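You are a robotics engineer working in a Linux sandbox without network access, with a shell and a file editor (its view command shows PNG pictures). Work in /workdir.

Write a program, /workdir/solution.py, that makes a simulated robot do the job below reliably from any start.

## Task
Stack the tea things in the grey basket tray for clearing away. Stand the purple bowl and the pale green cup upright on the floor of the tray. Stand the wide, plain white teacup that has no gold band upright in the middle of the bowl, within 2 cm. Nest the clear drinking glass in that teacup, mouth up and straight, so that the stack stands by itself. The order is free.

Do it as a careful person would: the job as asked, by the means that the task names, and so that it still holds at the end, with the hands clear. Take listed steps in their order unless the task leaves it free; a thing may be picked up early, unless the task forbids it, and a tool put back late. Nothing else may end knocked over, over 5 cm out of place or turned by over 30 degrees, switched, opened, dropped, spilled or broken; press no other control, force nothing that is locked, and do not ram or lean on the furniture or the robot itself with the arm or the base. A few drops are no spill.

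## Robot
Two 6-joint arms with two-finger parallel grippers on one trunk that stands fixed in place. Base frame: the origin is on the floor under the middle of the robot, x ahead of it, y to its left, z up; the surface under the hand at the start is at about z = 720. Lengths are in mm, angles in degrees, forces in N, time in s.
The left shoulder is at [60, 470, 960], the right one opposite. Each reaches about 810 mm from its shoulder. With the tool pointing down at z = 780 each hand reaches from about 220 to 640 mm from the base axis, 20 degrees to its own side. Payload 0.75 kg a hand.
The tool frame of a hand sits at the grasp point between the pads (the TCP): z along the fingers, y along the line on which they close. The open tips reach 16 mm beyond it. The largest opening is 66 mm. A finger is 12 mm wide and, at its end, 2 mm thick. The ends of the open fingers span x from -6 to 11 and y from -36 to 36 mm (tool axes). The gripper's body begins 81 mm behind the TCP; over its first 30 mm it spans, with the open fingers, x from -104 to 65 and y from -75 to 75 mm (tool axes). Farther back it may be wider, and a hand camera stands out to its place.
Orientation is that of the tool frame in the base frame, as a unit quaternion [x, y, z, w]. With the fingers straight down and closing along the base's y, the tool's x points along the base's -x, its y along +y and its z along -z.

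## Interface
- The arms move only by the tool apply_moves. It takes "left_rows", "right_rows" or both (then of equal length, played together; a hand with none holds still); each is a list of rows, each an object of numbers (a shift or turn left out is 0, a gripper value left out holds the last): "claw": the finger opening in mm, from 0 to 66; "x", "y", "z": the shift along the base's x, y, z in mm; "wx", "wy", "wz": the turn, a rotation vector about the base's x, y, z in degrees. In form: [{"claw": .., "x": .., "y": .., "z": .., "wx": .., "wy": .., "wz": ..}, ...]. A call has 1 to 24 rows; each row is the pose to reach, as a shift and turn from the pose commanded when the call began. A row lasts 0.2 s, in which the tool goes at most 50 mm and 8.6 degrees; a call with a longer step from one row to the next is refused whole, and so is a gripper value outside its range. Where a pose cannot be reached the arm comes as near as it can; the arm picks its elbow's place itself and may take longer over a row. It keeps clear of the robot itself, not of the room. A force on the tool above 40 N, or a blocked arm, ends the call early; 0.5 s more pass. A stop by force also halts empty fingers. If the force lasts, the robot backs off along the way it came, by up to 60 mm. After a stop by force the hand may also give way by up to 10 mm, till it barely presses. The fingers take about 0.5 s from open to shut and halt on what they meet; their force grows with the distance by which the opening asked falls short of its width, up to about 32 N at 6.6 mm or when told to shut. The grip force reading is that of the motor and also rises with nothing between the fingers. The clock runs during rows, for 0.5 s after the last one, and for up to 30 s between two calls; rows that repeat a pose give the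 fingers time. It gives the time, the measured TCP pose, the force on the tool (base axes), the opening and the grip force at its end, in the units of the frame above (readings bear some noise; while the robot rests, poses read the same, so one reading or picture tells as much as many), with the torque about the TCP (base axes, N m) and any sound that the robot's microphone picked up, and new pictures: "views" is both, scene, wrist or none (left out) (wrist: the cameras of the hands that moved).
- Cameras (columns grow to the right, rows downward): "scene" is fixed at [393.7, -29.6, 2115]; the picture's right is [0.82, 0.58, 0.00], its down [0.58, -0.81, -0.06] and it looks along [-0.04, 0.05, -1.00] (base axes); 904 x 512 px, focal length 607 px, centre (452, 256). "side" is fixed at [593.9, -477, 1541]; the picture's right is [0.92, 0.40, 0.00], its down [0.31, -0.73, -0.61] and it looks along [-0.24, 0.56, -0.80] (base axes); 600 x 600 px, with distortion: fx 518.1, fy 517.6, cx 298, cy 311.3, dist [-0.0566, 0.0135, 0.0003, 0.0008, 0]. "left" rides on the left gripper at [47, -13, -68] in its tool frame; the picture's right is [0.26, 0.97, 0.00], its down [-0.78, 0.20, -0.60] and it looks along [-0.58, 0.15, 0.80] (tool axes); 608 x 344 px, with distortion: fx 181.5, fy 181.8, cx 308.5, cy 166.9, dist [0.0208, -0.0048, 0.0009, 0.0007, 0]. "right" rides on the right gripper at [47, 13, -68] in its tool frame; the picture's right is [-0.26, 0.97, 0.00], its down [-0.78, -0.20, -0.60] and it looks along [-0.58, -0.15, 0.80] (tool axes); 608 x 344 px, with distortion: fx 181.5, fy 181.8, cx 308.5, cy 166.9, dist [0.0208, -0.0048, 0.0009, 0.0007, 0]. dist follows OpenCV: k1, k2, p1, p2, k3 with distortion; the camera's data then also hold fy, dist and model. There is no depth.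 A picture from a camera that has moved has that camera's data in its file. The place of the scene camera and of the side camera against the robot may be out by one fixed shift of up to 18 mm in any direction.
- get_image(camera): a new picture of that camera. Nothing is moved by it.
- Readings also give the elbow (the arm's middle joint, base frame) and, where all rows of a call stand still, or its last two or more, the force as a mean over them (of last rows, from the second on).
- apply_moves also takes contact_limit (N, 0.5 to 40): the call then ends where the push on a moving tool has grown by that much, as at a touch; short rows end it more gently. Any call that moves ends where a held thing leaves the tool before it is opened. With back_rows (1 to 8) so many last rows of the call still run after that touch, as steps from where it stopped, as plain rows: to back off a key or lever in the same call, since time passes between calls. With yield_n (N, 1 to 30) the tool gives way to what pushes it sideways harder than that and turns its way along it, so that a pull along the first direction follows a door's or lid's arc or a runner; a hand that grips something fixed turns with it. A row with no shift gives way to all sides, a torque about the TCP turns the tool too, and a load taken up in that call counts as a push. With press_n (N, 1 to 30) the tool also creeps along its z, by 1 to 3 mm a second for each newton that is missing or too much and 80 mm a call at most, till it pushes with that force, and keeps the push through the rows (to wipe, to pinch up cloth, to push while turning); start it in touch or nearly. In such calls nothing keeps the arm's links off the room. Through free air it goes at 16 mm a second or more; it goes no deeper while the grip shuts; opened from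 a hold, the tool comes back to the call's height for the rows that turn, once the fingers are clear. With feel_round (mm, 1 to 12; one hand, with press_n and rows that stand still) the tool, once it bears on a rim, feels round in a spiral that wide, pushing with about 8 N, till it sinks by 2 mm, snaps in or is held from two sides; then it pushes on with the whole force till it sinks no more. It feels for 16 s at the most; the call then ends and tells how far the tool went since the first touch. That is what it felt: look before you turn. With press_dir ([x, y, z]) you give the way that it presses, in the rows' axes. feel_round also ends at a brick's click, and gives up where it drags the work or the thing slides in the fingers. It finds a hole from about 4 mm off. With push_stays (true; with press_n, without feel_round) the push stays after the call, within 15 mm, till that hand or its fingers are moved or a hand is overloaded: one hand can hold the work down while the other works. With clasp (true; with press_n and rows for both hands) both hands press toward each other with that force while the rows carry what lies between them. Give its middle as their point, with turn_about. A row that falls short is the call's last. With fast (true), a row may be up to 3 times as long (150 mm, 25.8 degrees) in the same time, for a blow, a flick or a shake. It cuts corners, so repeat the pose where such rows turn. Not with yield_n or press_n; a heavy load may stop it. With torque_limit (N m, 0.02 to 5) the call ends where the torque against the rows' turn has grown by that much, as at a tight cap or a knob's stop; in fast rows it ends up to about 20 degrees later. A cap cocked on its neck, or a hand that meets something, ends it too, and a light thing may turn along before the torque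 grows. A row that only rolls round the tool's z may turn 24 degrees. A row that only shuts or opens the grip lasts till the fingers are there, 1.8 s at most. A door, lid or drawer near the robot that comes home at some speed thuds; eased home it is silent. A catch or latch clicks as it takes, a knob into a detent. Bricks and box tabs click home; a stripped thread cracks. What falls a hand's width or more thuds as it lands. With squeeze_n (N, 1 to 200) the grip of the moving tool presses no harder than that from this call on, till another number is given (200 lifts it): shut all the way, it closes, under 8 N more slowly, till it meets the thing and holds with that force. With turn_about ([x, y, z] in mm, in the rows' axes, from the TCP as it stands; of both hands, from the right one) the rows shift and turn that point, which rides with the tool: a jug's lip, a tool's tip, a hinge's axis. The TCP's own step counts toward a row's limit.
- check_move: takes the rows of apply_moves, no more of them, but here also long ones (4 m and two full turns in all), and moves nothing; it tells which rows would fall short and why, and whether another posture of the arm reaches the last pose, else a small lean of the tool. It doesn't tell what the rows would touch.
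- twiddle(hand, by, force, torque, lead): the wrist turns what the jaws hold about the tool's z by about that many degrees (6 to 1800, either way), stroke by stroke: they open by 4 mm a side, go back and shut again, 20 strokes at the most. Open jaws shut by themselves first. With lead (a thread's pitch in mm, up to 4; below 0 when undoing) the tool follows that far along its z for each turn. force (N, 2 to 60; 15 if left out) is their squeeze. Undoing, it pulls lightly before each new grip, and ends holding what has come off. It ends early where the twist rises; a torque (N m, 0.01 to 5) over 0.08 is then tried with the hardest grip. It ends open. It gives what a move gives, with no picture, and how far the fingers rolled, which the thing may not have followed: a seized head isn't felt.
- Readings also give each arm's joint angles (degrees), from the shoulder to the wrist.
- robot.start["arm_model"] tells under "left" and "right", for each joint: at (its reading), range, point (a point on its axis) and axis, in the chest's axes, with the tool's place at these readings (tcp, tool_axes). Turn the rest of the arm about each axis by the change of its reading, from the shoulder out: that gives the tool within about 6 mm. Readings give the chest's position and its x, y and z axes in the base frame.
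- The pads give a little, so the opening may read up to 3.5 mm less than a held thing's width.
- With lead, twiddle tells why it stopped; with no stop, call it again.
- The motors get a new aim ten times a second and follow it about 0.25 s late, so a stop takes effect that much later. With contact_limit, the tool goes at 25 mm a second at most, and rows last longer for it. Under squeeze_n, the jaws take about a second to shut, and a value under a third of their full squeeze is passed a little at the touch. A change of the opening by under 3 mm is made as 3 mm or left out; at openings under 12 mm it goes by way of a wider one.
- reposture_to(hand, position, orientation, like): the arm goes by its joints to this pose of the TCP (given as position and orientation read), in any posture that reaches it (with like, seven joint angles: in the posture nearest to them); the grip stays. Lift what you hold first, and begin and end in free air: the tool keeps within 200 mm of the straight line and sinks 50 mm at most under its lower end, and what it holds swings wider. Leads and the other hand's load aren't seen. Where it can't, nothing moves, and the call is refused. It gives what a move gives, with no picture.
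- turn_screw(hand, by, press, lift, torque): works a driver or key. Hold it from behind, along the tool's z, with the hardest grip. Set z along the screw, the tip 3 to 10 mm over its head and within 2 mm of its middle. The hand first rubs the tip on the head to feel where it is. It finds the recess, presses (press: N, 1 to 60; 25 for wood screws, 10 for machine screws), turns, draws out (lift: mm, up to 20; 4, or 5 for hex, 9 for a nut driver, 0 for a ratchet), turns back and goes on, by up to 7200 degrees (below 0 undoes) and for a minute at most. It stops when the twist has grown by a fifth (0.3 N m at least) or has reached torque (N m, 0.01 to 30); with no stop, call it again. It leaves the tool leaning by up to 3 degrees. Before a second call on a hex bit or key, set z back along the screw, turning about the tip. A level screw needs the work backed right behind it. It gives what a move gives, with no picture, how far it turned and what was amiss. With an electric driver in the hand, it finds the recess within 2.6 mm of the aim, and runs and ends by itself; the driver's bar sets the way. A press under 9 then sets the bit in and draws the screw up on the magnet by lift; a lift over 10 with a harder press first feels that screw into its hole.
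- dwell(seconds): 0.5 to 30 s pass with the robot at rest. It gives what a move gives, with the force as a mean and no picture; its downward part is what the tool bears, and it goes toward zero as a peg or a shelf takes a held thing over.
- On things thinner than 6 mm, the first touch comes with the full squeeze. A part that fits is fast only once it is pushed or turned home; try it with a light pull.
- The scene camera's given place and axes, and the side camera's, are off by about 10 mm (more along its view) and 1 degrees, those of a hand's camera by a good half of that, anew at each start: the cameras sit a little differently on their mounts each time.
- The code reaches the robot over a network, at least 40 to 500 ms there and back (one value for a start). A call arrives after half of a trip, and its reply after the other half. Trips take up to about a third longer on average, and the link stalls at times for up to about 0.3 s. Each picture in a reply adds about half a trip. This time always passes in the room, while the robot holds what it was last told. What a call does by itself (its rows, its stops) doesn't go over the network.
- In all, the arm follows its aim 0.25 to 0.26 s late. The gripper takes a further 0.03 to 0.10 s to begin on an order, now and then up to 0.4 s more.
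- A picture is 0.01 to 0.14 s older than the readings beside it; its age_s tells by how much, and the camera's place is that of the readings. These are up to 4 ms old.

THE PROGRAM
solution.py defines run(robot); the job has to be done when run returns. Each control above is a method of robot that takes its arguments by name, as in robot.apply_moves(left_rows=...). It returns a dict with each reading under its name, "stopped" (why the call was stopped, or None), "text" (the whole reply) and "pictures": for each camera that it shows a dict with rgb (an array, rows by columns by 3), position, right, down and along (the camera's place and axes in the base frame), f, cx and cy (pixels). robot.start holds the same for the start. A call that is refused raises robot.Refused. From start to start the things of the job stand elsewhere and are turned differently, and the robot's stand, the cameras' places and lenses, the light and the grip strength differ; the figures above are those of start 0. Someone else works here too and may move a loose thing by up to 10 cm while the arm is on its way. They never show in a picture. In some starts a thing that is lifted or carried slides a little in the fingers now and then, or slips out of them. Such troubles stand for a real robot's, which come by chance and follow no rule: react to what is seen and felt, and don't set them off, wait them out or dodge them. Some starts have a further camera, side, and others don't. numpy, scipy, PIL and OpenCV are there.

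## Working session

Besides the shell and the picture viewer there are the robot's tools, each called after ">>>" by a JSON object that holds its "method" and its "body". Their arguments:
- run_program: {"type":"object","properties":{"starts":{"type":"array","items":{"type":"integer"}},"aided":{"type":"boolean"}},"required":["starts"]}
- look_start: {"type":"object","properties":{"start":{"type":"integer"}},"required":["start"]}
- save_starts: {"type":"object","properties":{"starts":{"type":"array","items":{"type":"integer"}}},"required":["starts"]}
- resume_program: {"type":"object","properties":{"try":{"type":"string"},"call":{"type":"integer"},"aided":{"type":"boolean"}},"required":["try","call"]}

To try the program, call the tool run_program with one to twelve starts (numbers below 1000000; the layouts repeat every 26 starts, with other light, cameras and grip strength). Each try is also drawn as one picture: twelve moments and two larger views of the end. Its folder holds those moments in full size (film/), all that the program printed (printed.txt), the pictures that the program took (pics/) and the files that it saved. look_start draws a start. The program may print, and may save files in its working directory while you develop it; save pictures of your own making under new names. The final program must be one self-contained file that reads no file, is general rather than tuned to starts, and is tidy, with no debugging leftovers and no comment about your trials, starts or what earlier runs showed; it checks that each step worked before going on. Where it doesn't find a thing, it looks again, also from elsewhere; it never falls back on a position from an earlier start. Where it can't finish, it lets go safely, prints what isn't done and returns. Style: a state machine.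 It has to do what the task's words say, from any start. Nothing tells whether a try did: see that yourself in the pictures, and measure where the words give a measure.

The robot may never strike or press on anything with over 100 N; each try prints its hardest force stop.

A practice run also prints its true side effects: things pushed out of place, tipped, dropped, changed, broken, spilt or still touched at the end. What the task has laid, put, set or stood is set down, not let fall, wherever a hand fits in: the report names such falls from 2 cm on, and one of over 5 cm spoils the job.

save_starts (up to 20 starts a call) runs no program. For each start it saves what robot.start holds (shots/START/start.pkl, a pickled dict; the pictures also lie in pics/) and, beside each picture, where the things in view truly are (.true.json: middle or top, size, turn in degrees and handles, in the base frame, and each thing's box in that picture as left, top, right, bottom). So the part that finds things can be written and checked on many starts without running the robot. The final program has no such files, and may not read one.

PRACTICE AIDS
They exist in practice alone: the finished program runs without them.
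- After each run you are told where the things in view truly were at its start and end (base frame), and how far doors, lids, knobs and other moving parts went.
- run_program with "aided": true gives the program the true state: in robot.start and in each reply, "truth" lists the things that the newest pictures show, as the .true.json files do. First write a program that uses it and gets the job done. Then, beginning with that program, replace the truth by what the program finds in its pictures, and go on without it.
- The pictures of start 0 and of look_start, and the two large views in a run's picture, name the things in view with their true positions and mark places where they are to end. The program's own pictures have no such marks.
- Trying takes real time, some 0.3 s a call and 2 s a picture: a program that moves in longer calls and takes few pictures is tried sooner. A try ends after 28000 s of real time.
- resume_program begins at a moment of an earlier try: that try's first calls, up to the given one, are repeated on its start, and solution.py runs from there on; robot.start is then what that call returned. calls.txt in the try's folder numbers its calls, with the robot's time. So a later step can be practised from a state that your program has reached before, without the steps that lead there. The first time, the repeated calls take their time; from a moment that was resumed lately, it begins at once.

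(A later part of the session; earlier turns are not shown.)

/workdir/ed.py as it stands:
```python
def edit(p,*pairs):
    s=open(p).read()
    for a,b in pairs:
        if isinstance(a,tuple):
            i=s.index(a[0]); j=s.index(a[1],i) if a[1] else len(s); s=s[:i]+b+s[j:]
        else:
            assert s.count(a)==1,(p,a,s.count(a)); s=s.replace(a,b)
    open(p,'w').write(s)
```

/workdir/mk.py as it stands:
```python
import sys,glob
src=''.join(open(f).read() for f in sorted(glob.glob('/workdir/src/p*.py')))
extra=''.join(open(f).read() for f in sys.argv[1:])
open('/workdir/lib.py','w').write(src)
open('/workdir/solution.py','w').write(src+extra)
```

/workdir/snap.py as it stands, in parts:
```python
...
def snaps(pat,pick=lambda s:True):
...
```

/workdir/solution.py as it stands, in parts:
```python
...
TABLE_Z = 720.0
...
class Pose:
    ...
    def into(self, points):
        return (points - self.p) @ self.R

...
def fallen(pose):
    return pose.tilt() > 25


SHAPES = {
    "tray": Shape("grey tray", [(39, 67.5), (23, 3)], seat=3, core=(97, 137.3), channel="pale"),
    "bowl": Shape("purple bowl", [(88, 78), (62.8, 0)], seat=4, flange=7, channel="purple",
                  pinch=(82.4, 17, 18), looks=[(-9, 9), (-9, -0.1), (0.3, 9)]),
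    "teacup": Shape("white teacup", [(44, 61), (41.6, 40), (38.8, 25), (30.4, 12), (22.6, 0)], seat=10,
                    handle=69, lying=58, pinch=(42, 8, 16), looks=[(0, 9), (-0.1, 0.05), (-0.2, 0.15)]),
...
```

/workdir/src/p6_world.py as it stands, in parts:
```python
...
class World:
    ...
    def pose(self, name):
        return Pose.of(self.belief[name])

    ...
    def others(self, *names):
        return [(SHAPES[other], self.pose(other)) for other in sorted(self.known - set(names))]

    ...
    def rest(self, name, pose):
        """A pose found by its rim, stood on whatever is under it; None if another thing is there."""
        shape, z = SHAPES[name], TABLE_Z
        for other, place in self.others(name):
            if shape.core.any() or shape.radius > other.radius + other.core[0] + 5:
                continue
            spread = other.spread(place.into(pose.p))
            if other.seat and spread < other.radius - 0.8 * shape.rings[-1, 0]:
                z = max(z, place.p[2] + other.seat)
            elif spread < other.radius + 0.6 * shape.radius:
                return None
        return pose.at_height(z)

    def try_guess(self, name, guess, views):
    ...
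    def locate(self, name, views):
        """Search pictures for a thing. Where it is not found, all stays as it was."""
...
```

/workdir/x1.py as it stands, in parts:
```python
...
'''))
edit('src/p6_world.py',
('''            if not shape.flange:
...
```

```bash
cd /workdir && python3 - <<'E'
from ed import edit
edit('src/p6_world.py',
 (('''        """A pose found by its rim, stood''','''                z = max(z, place.p[2] + other.seat)'''),
 '''        """A pose found by its rim, stood on whatever is under it; None if another thing is there.

        Only a thing that has been handled is taken to stand in a bowl or cup.
        """
        shape, z = SHAPES[name], TABLE_Z
        for other, place in self.others(name):
            if shape.core.any() or shape.radius > other.radius + other.core[0] + 5 or fallen(place):
                continue
            spread = other.spread(place.into(pose.p))
            holds = other.core.any() or other.seat and name in self.last_held
            if holds and spread < other.radius - 0.8 * shape.rings[-1, 0]:
'''))
E
python3 mk.py; sed -n '/def rest/,/def try_guess/p' solution.py; cat > q1.py <<'E'
from snap import *
V=[]
for s,w,v in snaps('046_start183/',lambda s:s['i'] in (127,130,133,134)):
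    V.append(v)
for v in V: v.place(w.belief)
print([v.name for v in V], w.known, w.last_held.keys())
w.known.discard('glass'); print(w.locate('glass',V), w.pose('glass').p)
E
python3 q1.py
```

```text
    def restore(self, saved):
        self.mean, self.cov = saved[0].copy(), saved[1].copy()


class View:
    """One picture and the camera that took it."""

    def __init__(self, name, picture):
        self.name = name
        rgb = picture["rgb"].astype(np.float32)
        self.size = np.array(rgb.shape[1::-1])
        self.focal = np.array([picture["f"], picture.get("fy", picture["f"])])
        self.centre = np.array([picture["cx"], picture["cy"]])
        self.dist = np.array(picture.get("dist", np.zeros(5)), float)
        axes = np.array([picture["right"], picture["down"], picture["along"]], float).T
        self.given = self.pose = Pose(picture["position"], squared(axes))
        self.hidden = np.zeros(rgb.shape[:2], np.uint8)
        self.rgb = cv2.GaussianBlur(rgb, (0, 0), 0.7)
        light, purple = self.rgb.mean(2), self.rgb[..., 2] - self.rgb[..., 1]
        self.channels = {"light": self.rgb[..., 1], "purple": purple + 0.15 * light, "dark": -light,
                         "clear": 100 * np.log(light + 20), "pale": 60 * np.log(light + 20)}

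    def place(self, belief):
        """Put the camera where the belief has it; gives its shift and turn for each unknown."""
        error = belief[self.name]
        self.pose = Pose(self.given.p + error[:3], turn(error[3:]) @ self.given.R)
        jacobian = np.zeros((6, len(belief.mean)))
        jacobian[:, belief.slot[self.name]] = np.eye(6)
        return jacobian

    def project(self, points):
        local = self.pose.into(points)
        depth = np.maximum(local[..., 2], np.hypot(local[..., 0], local[..., 1]) / 5 + 1e-3)
        x, y = local[..., 0] / depth, local[..., 1] / depth
        k1, k2, p1, p2, _ = self.dist
        r2 = np.minimum(x * x + y * y, 5.0)
        gain = 1 + k1 * r2 + k2 * r2 * r2
        bent = np.stack([x * gain + 2 * p1 * x * y + p2 * (r2 + 2 * x * x),
                         y * gain + 2 * p2 * x * y + p1 * (r2 + 2 * y * y)], -1)
        return bent * self.focal + self.centre

    def shows(self, pixels):
        inside = ((pixels > 3) & (pixels < self.size - 4)).all(-1)
        index = np.where(inside[..., None], pixels + 0.5, 0).astype(int)
        return inside & (self.hidden[index[..., 1], index[..., 0]] == 0)

    def sample(self, image, pixels):
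        return map_coordinates(image, [pixels[..., 1], pixels[..., 0]], order=1, mode="nearest")

    def scale(self, point):
        """Pixels for each mm at a point."""
        return self.focal[0] / np.linalg.norm(point - self.pose.p)

    def overlooks(self, points):
        """Which points the camera looks down on steeply enough to make out a rim."""
        rays = self.pose.p - points
        return np.linalg.norm(rays[..., :2], axis=-1) < 1.45 * rays[..., 2]

    def colours(self, points):
        """The logarithms of the colours at those of the points that are in view, darkest first."""
        pixels = self.project(points)
        columns, rows = (pixels[self.shows(pixels)] + 0.5).astype(int).T
        colours = np.log(self.rgb[rows, columns] + 5)
        return colours[np.argsort(colours.sum(1))]


class HandView(View):
    """A picture from a hand's camera, whose place follows from the arm's joints."""

    def __init__(self, arm, picture):
        super().__init__(arm.name, picture)
        self.arm, self.joints, self.opening = arm, arm.joints(), arm.opening()
        self.mount = arm.chain.forward(self.joints)[0].inverse() @ self.given

    def place(self, belief):
        self.tool, moves = self.arm.true_pose(self.joints)
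        error = belief[self.name + " mount"]
        self.pose = self.tool @ Pose(self.mount.p + error[:3], turn(error[3:]) @ self.mount.R)
        lever = lever_arm(self.pose.p - self.tool.p)
        jacobian = np.zeros((6, len(belief.mean)))
        jacobian[:, belief.slot[self.name + " joints"]] = lever @ moves
        jacobian[:, belief.slot[self.name + " play"]] = lever
        jacobian[:, belief.slot[self.name + " mount"]] = np.kron(np.eye(2), self.tool.R)
        return jacobian

    def finger_points(self, points, side):
        return self.tool.out(on_finger(points, self.opening, side))

    def hide_fingers(self, margin):
        self.hidden[:] = 0
        for side, part in product((-1, 1), FINGER):
            points = self.finger_points(hull_points(part), side)
            pixels = self.project(points[self.pose.into(points)[:, 2] > 0]).astype(np.int32)
            cv2.fillConvexPoly(self.hidden, cv2.convexHull(pixels), 1)
        self.hidden = cv2.dilate(self.hidden, np.ones((2 * margin + 1,) * 2, np.uint8))


def lever_arm(offset):
    """What a body's shift and turn at one point come to at a point that lies offset from it."""
    lever = np.eye(6)
    lever[:3, 3:] = np.cross(np.eye(3), offset).T * RAD
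    return lever


class Edges:
    """Points on a model's outline as one camera should see them, with their outward normals."""

    SPACING = 4.0

    def __init__(self, view, channel, starts, ends, keep=None, reach=np.inf):
        self.view, self.channel, self.reach = view, channel, reach
        counts = np.maximum(1, np.linalg.norm(ends - starts, axis=1).astype(int))
        segment = np.repeat(np.arange(len(counts)), counts)
        share = np.concatenate([(np.arange(n) + 0.5) / n for n in counts])
        along = (ends - starts)[segment]
        points = starts[segment] + along * share[:, None]
        pixels = view.project(points)
        strides = np.minimum(np.linalg.norm(np.diff(pixels, axis=0), axis=1), self.SPACING)
        chosen = np.r_[True, np.diff(np.r_[0, np.cumsum(strides)] // self.SPACING) > 0]
        chosen &= view.shows(pixels)
        if keep is not None and chosen.any():
            chosen[chosen] = keep(points[chosen])
        self.points, self.pixels = points[chosen], pixels[chosen]
        self.tangents = unit(view.project(self.points + 0.2 * unit(along[chosen])) - self.pixels)
        self.normals = np.c_[-self.tangents[:, 1], self.tangents[:, 0]]
        self.slopes = np.stack([view.project(self.points + 0.1 * step) - self.pixels
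                                for step in np.eye(3)], -1) * 10

    def flow(self, centre):
        """Each point's way in the picture for a shift of the model and a turn about a centre."""
        turning = np.cross((self.points - centre)[:, None], self.slopes) * RAD
        return np.concatenate([self.slopes, turning], -1)

    def find(self, reach):
        """For each point the best falling edge along its normal: offset in pixels and strength.

        In the clear channel an edge may fall or rise.
        """
        reach = min(reach, self.reach)
        steps = np.arange(-reach - 1.5, reach + 1.6, 0.5)
        pixels = self.pixels[:, None] + self.normals[:, None] * steps[:, None]
        image = self.view.channels[self.channel]
        values = sum(self.view.sample(image, pixels + self.tangents[:, None] * aside)
                     for aside in (-1.5, 0, 1.5)) / 3
        fall, steps = (values[:, :-4] - values[:, 4:]) / 2, steps[3:-3]
        if self.channel == "clear":
            fall = np.abs(fall)
        before, here, after = fall[:, :-2], fall[:, 1:-1], fall[:, 2:]
        peaks = np.where((here >= before) & (here > after), here, 0)
        best = np.argmax(np.sqrt(np.maximum(peaks, 0)) * np.exp(-0.6 * (steps / reach) ** 2), 1)
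        rows = np.arange(len(best))
        before, here, after = before[rows, best], here[rows, best], after[rows, best]
        finer = 0.25 * (after - before) / np.maximum(2 * here - before - after, 1e-3)
        return steps[best] + np.clip(finer, -0.5, 0.5), peaks[rows, best]


def blocked(eye, points, shape, pose, margin=2.5):
    """Which of the points the wall of another vessel hides from the eye."""
    eye, points = pose.into(eye), pose.into(points)
    low = np.clip(points[:, 2], 0, None)
    heights = between(np.full(len(points), shape.height + margin), low, 6)
    rays = eye + (points - eye) * ((heights - eye[2]) / (points[:, 2] - eye[2]))[..., None]
    gaps = shape.spread(rays) - shape.radius_at(heights)
    return (low < shape.height + margin) & (gaps.min(0) < margin) & (gaps.max(0) > -margin)


def outline(view, channel, shape, pose, others):
    """The silhouette of a vessel, without what other vessels hide and without its handle.

    Seen into its mouth, a clear vessel shows both edges of its rim all round as well.
    They are sought close by, to tell them apart.
    """
    rimmed = shape.clear and (not fallen(pose) or unit(pose.into(view.pose.p) - UP * shape.height)[2] > 0.5)
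    points = pose.out(shape.points)
    depth = np.maximum(view.pose.p[2] - points[:, 2:], 1.0)
    plan = 1000 * (points[:, :2] - view.pose.p[:2]) / depth
    first = cv2.convexHull(plan.astype(np.float32), returnPoints=False)[:, 0]
    second = np.roll(first, -1)
    wanted = np.ones(len(first), bool)
    if shape.flange:
        wanted = first // shape.STEPS == second // shape.STEPS
    rims = []
    if rimmed:
        wanted = np.maximum(first, second) >= shape.STEPS
        rims = [pose.out(shape.ring(shape.radius - wall, shape.height)) for wall in (0, 2.5)]
    starts = np.vstack([points[first[wanted]]] + rims)
    ends = np.vstack([points[second[wanted]]] + [np.roll(rim, -1, 0) for rim in rims])

    def keep(candidates):
        seen = np.ones(len(candidates), bool)
        for other in others:
            seen &= ~blocked(view.pose.p, candidates, *other)
        if shape.handle:
            gaps = cdist(view.project(candidates), view.project(pose.out(shape.handle_points))).min(1)
            seen &= gaps > 6 * view.scale(pose.p)
        return seen

    return Edges(view, channel, starts, ends, keep, 3 if rimmed else np.inf)


class Sighting:
    """What one fit made of one model: its points in view, and the share that lie on an edge."""

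    def __init__(self, edges):
        offsets, strengths = edges.find(3)
        self.count = len(offsets)
        self.support = np.mean((np.abs(offsets) < 1.3) & (strengths > 3)) if self.count else 0.0

    def good(self, support):
        return self.count >= 12 and self.support >= support


def fit(belief, models, noise=1.5, tries=1):
    """Move the belief till the models lie on the picture's edges; gives a Sighting for each.

    models() gives, for the belief as it stands, a dict of (edges, flow), flow being each point's way
    in the picture for each unknown. A wide search may land on wrong edges, so the best of the tries is kept.
    """
    (prior, cov), information = belief.save(), np.linalg.inv(belief.cov)
    random, most, best = np.random.default_rng(0), -1, None
    for _ in range(tries):
        search(belief, models, prior, information, random)
        settle(belief, models, prior, information, noise)
        supports = [Sighting(edges).support for edges, _ in models().values()]
        if sum(supports) > most:
            most, best = sum(supports), belief.save()
        if min(supports, default=1) > 0.92:
            break
        belief.restore((best[0] + np.linalg.cholesky(cov) @ random.standard_normal(len(prior)), cov))
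    belief.restore(best)
    return {name: Sighting(edges) for name, (edges, _) in models().items()}


def settle(belief, models, prior, information, noise):
    """Pull the models onto the edges near them, by least squares."""
    for reach in (7, 5, 3, 2, 2):
        normal, pull = information.copy(), information @ (prior - belief.mean)
        for edges, flow in models().values():
            offsets, strengths = edges.find(reach)
            rows = np.einsum("nk,nkj->nj", edges.normals, flow)
            weights = np.clip(strengths / 6 - 0.3, 0, 1) / (1 + (offsets / (0.3 * reach)) ** 2) / noise ** 2
            normal += rows.T @ (rows * weights[:, None])
            pull += rows.T @ (weights * offsets)
        belief.mean += np.linalg.solve(normal, pull)
    cov = np.linalg.inv(normal)
    belief.cov = (cov + cov.T) / 2


def search(belief, models, prior, information, random):
    """Draw guesses from the belief, ever closer round the best one, to land near the right edges."""
    root = np.linalg.cholesky(belief.cov)
    scale = 1.2
    while True:
        parts = [(edges, flow[::3] @ root) for edges, flow in models().values() if len(flow)]
        if not parts:
            return
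        doubt = scale * max(np.median(np.linalg.norm(flow, axis=(1, 2))) for _, flow in parts)
        if doubt < 1.8:
            return
        flows = np.vstack([flow.reshape(-1, len(prior)) for _, flow in parts])
        _, sizes, ways = np.linalg.svd(flows, full_matrices=False)
        ways = ways[sizes > 1e-2 * sizes[0]]
        draws = scale * random.standard_normal((1500, len(ways))) @ ways
        draws[0] = 0
        off = belief.mean - prior + draws @ root.T
        score = -0.5 * np.einsum("ki,ki->k", off @ information, off)
        blur = float(np.clip(doubt / 5, 1.2, 5))
        for edges, flow in parts:
            pixels = edges.pixels[::3] + np.einsum("nij,kj->kni", flow, draws, optimize=True)
            score += edge_evidence(edges.view, edges.channel, pixels, edges.normals[::3], blur).sum(1)
        belief.mean += root @ draws[np.argmax(score)]
        scale *= 0.55


def edge_evidence(view, channel, pixels, normals, blur):
    """From -1 to 1, how much the picture has an edge across each normal within about blur pixels."""
    image = view.channels[channel]
    if channel != "clear":
        smooth, step = cv2.GaussianBlur(image, (0, 0), blur), normals * blur
        return np.clip((view.sample(smooth, pixels - step) - view.sample(smooth, pixels + step)) / 25, -0.3, 1)
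    down, right = np.gradient(image)
    doubled = (right + 1j * down) ** 2 / (right ** 2 + down ** 2 + 16)
    wanted = (normals[:, 0] + 1j * normals[:, 1]) ** 2
    return 1.5 * sum(view.sample(cv2.GaussianBlur(part(doubled), (0, 0), 0.7 * blur), pixels) * part(wanted)
                     for part in (np.real, np.imag))


# --------------------------------------------------------- table-wide scan

PITCH = 2.5
GRID = np.stack(np.meshgrid(np.arange(150, 860, PITCH), np.arange(-620, 620, PITCH), indexing="ij"), -1)


def plan_edges(view, z):
    """A picture laid flat on the level z: its edges as doubled angles, and where it shows anything."""
    level = np.dstack([GRID, np.full(GRID.shape[:2], z)])
    pixels = view.project(level).astype(np.float32)
    plan = cv2.remap(np.log(view.rgb + 15), pixels, None, cv2.INTER_LINEAR)
    slope = np.gradient(plan, axis=0) + 1j * np.gradient(plan, axis=1)
    field = (slope ** 2).mean(2) / ((np.abs(slope) ** 2).mean(2) + 0.04 ** 2)
    shown = view.shows(pixels) & view.overlooks(level)
    return field * shown, shown


def rim_stencil(shape, yaw):
    """The edges that a vessel's rim should make in such a plan."""
    cells = int((np.linalg.norm(shape.core) + shape.radius) / PITCH) + 3
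    steps = np.arange(-cells, cells + 1) * PITCH
    own = (steps[:, None] + 1j * steps) * np.exp(-1j * yaw * RAD)
    spoke = (own.real - np.clip(own.real, -shape.core[0], shape.core[0])
< truncated lines 311-479 >
...en each joint's last way."""
        lift = self.chain.forward(joints)[1][2]
        lead = self.SAG * lift + self.trend * (self.FRICTION + self.DRAG * np.abs(lift))
        return self.chain.forward(joints + lead)[0]

    def move(self, pose, speed=30, claw=None, about=np.zeros(3)):
        """Go to a pose at about speed mm a row. Gives why the arm was stopped, or None."""
        for track in self.legs(self.way(pose, about), speed):
            start, steps = self.command(self.joints()), []
            moving = np.ptp(track, axis=0) > 0.12
            for row, joints in enumerate(track):
                ahead = track[min(row + 3, len(track) - 1)] - joints
                wanted = np.where(moving & (np.abs(ahead) > 0.02), np.sign(ahead), self.trend)
                self.trend += np.clip(wanted - self.trend, -0.7, 0.7) if row else wanted - self.trend
                steps.append(start.error_to(self.command(joints)))
            stopped = self.play(steps + steps[-1:], claw)
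            if stopped:
                return stopped
        return None

    def play(self, steps, claw=None):
        rows = [dict(zip(("x", "y", "z", "wx", "wy", "wz"), map(float, step))) for step in steps]
        if claw is not None:
            rows = [dict(row, claw=float(claw)) for row in rows]
        reply = self.world.robot.apply_moves(**{self.name + "_rows": rows})
        self.world.reply = self.world.robot.dwell(seconds=0.5) if reply["stopped"] else reply
        return reply["stopped"]

    def go(self, pose, speed=30, within=np.inf, **options):
        """Move through free air, then take up what the soft joints have left undone."""
        for _ in range(3):
            stopped = self.move(pose, speed, **options)
            if stopped:
                raise Trouble("the %s arm was stopped: %s" % (self.name, stopped))
            if self.miss(pose) < within:
                break

    def miss(self, pose):
        return np.linalg.norm(self.pose().error_to(pose) * [1, 1, 0.5, 1.5, 1.5, 0.5])

    def grip(self, claw):
        self.play([np.zeros(6)] * 3, claw)

    def withdraw(self, pose, speed):
        """Go to a pose, or as near to it as the arm gets without stretching out."""
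        way = self.chain.shoulder - pose.out(self.chain.wrist)
        self.go(pose.shifted(unit(way) * max(0, np.linalg.norm(way) - 0.97 * self.chain.reach)), speed)

    def back_off(self, distance):
        self.withdraw(self.pose() @ Pose(-UP * distance), 8)

    def rise(self):
        if self.pose().p[2] < CLEAR_Z - 10:
            self.withdraw(self.pose().at_height(CLEAR_Z), 20)

    def parked(self):
        return np.linalg.norm(self.pose().p - self.rest.p) < 60

    def park(self):
        if not self.parked():
            self.rise()
            self.go(self.rest)

    def lookout(self, point, height, spin=0, pitch=0):
        """A pose from which the hand's camera has a point in clear view from that far above."""
        way = bearing(point - self.chain.shoulder)
        axes = turn(UP * (way + spin * HANDS[self.name])) @ turn([0, pitch, 0]) @ DOWN
        gaze = axes @ [-0.33, 0, 0.94]
        pose = Pose(point + gaze * height / gaze[2] - axes @ HAND_CAMERA, axes)
        shifts = [heading(way) * distance for distance in np.arange(-200, 201, 20)]
        return min((pose.shifted(shift) for shift in shifts),
                   key=lambda option: self.strain(option) + (np.linalg.norm(option.p - pose.p) / 55) ** 2)


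# ------------------------------------------------------------------- world

STANDING = np.array([0.3, 0.3, 0.3, 0.1, 0.1, 0.3])
STAND_CORNER = np.array([175.0, 850.0])
REACH = 690.0


class World:
    """Where the cameras, the hands and the things are, kept up to date from pictures.

    homes: where each thing stood when it was first taken up. last_held: where the hand last had it.
    latest: the fixed cameras' newest pictures. backdrops: those from before each thing was first taken up.
    mistaken: where things were sought in vain. tried: where the fingers have set out to take a thing.
    """

    def __init__(self, robot):
        self.robot, self.reply, self.belief = robot, robot.start, Belief()
        self.fixed = [name for name in ("scene", "side") if name in robot.start["pictures"]]
        self.arms = {name: Arm(self, name) for name in HANDS}
        self.known, self.grey = set(), {}
        self.homes, self.last_held, self.mistaken, self.tried = {}, {}, [], []
        self.latest, self.backdrops = {}, {}
        self.forget()

    def forget(self):
        self.known.clear()
        self.grey.clear()
        for name in self.fixed:
            self.belief.set(name, 0, [10, 10, 14, 0.8, 0.8, 0.8])
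        for name in SHAPES:
            self.belief.set(name, 0, STANDING)
        for arm in self.arms.values():
            arm.forget()

    def pose(self, name):
        return Pose.of(self.belief[name])

    def put(self, name, pose, sigma=0):
        self.belief.set(name, pose.numbers(), np.maximum(STANDING, sigma))
        self.known.add(name)

    def loosen(self, name, distance):
        self.belief.loosen(name, np.array([1, 1, 0, 0, 0, 0.2]) * distance)

    def put_loosely(self, name, pose, centre, errors):
        """Take a pose that may be out by the columns of errors: shifts, and turns about a centre."""
        self.put(name, pose)
        self.belief.loosen(name, np.linalg.solve(pose.rates(), lever_arm(pose.p - centre) @ errors))

    def put_found(self, name, pose):
        """Take a pose that a search has given.

        A thing that has been handled may have come to lean, and a fallen one may lie on its handle.
        """
        if fallen(pose):
            prop = 4 if SHAPES[name].handle else 0.5
            self.put_loosely(name, pose, SHAPES[name].middle(pose), np.diag([6, 6, prop, 2 * prop, 2 * prop, 8]))
        else:
            self.put(name, pose, [4, 4, 2, 5, 5, 0] if name in self.last_held else [3, 3, 0, 0, 0, 1.5])

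    def others(self, *names):
        return [(SHAPES[other], self.pose(other)) for other in sorted(self.known - set(names))]

    def inside(self, point, name):
        shape = SHAPES[name]
        return name in self.known and shape.spread(self.pose(name).into(point)) < shape.radius

    def view(self, camera):
        picture = self.robot.get_image(camera=camera)["pictures"][camera]
        if camera not in self.arms:
            view = self.latest[camera] = View(camera, picture)
            view.place(self.belief)
            return view
        self.arms[camera].forget_play()
        view = HandView(self.arms[camera], picture)
        view.place(self.belief)
        view.hide_fingers(5)
        return view

    def edges(self, view, name):
        """A thing's outline; over the pale tray a pale cup may be lighter or darker than its ground."""
        shape, pose = SHAPES[name], self.pose(name)
        channel = "clear" if shape.handle and self.inside(pose.p, "tray") else shape.channel
        return outline(view, channel, shape, pose, self.others(name))

    def refine(self, views, names, camera_free=True, tries=1):
        """Fit the named things, and with them the cameras, to pictures. Gives a Sighting for each pair."""
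        def models():
            parts = {}
            for view, name in product(views, names):
                camera, pose, edges = view.place(self.belief), self.pose(name), self.edges(view, name)
                flow = -edges.flow(view.pose.p) @ camera * camera_free
                telling = [1, 1, 1, 1, 1, SHAPES[name].core.any()]
                flow[..., self.belief.slot[name]] = edges.flow(pose.p) @ pose.rates() * telling
                parts[view, name] = edges, flow
            return parts

        return fit(self.belief, models, tries=tries)

    def observe(self, view, names):
        """Refine, leaving out each thing that does not lie on the edges. Gives the things confirmed."""
        names = [name for name in names if name in self.known]
        while names:
            saved = self.belief.save()
            sightings = self.refine([view], names)
            margins = {name: sighting.support - SHAPES[name].least_support
                       for (_, name), sighting in sightings.items() if sighting.count}
            if min(margins.values(), default=0) >= 0:
                return {name for name in names if sightings[view, name].good(0)}
            self.belief.restore(saved)
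            view.place(self.belief)
            names.remove(min(margins, key=margins.get))
        return set()

    def fit_tray(self, view):
        """Find how far a camera is out from where it sees the tray; nearly all of the outline has to fit."""
        saved = self.belief.save()
        found = self.refine([view], ["tray"], tries=10)[view, "tray"].good(0.82)
        if found:
            self.note_grey(view)
        else:
            self.belief.restore(saved)
        return found

    def fit_fingers(self, view):
        """Find the hand camera's mount from where it sees its own open fingers."""
        def models():
            camera, parts = view.place(self.belief), {}
            mount = self.belief.slot[view.name + " mount"]
            for side in (-1, 1):
                corners = view.finger_points(FINGER_TIP[::side], side)
                edges = Edges(view, "dark", corners[:-1], corners[1:])
                flow = np.zeros((len(edges.points), 2, len(self.belief.mean)))
                flow[..., mount] = -edges.flow(view.pose.p) @ camera[:, mount]
                parts[side] = edges, flow
            return parts

        saved = self.belief.save()
        view.hidden[:] = 0
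        found = all(sighting.good(0.35) for sighting in fit(self.belief, models, noise=3, tries=4).values())
        if not found:
            self.belief.restore(saved)
        view.place(self.belief)
        view.hide_fingers(5)
        return found

    def fit_held(self, view, name, held):
        """A thing's pose in the tool frame, and whether the picture bears it out.

        It is the last known one, unless the picture shows that the thing has slid.
        """
        best = view.tool @ held
        self.put(name, best)
        support = Sighting(self.edges(view, name)).support
        slips = np.kron(np.eye(2), view.tool.R) * [3, 1, 4, 2, 6, 4]
        for slide in (0, 8, 16, 24):
            wanted = max(0.4, support) + 0.06 + slide / 150
            if wanted < 1:
                self.put_loosely(name, view.tool @ held.shifted(UP * slide), view.tool.p, slips)
                sighting = self.refine([view], [name], camera_free=False)[view, name]
                if sighting.good(wanted):
                    best, support = self.pose(name), sighting.support
        self.put(name, best)
        return view.tool.inverse() @ best, support > 0.3

    def note_grey(self, view):
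        """Take the tray's floor as this camera's grey."""
        floor = np.vstack([SHAPES["tray"].ring(-inset, 3) for inset in (10, 40, 70)])
        colours = view.colours(self.pose("tray").out(floor))
        if len(colours) > 50:
            self.grey.setdefault(view.name, np.median(colours[len(colours) // 2:], 0))

    def mismatch(self, name, pose, views):
        """How far the colours at a place are from those of the named thing."""
        shape, features = SHAPES[name], []
        mouth, surround = (np.vstack([shape.ring(shape.radius * share, shape.height, 40) for share in shares])
                           for shares in (np.linspace(0.6, 0.97, 6), (1.3, 1.6)))
        for view in views:
            within, without = view.colours(pose.out(mouth)), view.colours(pose.out(surround))
            within = within[within.max(1) < np.log(250)]
            if view.name in self.grey and len(within) > 80 and len(without) > 20:
                colour = np.median(within[len(within) // 2:], 0)
                red, green, blue = colour - self.grey[view.name]
                features.append([colour.mean() - np.median(without.mean(1)),
                                 green - (red + blue) / 2, blue - green])
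        if shape.looks is None or not features or shape.clear and fallen(pose):
            return 0.0
        feature = np.median(features, 0)
        return np.abs(feature - np.clip(feature, *np.transpose(shape.looks))) @ [0.8, 8, 2]

    def misgiving(self, name, pose, views):
        """What speaks against a thing's being at a place.

        That is its colours, having been sought there in vain, and lying far off.
        """
        in_vain = sum(np.linalg.norm(pose.p - place) < 15 for place in self.mistaken)
        lying = self.doubt_lying(name, pose.out(SHAPES[name].bulk)) if fallen(pose) else 0
        return self.mismatch(name, pose, views) + 0.1 * in_vain + self.straying(name, pose.p) / 500 + lying

    def straying(self, name, point):
        """How much too far a point is from where the hand last had a thing, or else from the tray."""
        if name in self.last_held:
            return max(0, np.linalg.norm(point - self.last_held[name]) - 200)
        return 0 if name == "tray" else max(0, np.linalg.norm(point - self.pose("tray").p) - 400)

    def doubt_lying(self, name, points):
        """What speaks against a fallen thing's filling a set of points.

        That is another vessel's wall running through them, or the fixed cameras seeing no change there.
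        """
        doubt, same, shown = 0, 0, 1
        for shape, pose in self.others(name):
            gaps = shape.spread(pose.into(points)) - shape.radius_at(30)
            doubt += 0.3 * (gaps.min(-1) * gaps.max(-1) < 0)
        for before in self.backdrops.get(name, ()):
            now = self.latest[before.name]
            pixels = now.project(points)
            change = np.abs(now.sample(now.channels["clear"] - before.channels["clear"], pixels))
            same += (now.shows(pixels) & (change < 7)).sum(-1)
            shown += now.shows(pixels).sum(-1)
        return doubt + 0.5 * np.maximum(same / shown - 0.25, 0)

    def rest(self, name, pose):
        """A pose found by its rim, stood on whatever is under it; None if another thing is there.

        Only a thing that has been handled is taken to stand in a bowl or cup.
        """
        shape, z = SHAPES[name], TABLE_Z
        for other, place in self.others(name):
            if shape.core.any() or shape.radius > other.radius + other.core[0] + 5 or fallen(place):
                continue
            spread = other.spread(place.into(pose.p))
            holds = other.core.any() or other.seat and name in self.last_held
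            if holds and spread < other.radius - 0.8 * shape.rings[-1, 0]:
                z = max(z, place.p[2] + other.seat)
            elif spread < other.radius + 0.6 * shape.radius:
                return None
        return pose.at_height(z)

    def try_guess(self, name, guess, views):
['right', 'right', 'scene', 'side'] {'tray', 'teacup', 'cup', 'bowl'} dict_keys(['bowl', 'cup', 'teacup'])
True [367.9 -226.3 720.1]
```

```bash
cd /workdir && python3 mk.py && wc -l solution.py && awk 'length>115' solution.py | wc -l && ls src old | head -60
```

```text
1728 solution.py
0
old:
sol012.py
solution_023.py
solution_034.py
src012
src_014
src_020
src_023
src_024
src_028
src_030
src_034
src_036
src_040
src_041
src_042
src_v0

src:
p1_geometry.py
p2_shapes.py
p3_vision.py
p4_scan.py
p5_arm.py
p6_world.py
p7_plan.py
p8_job.py
```

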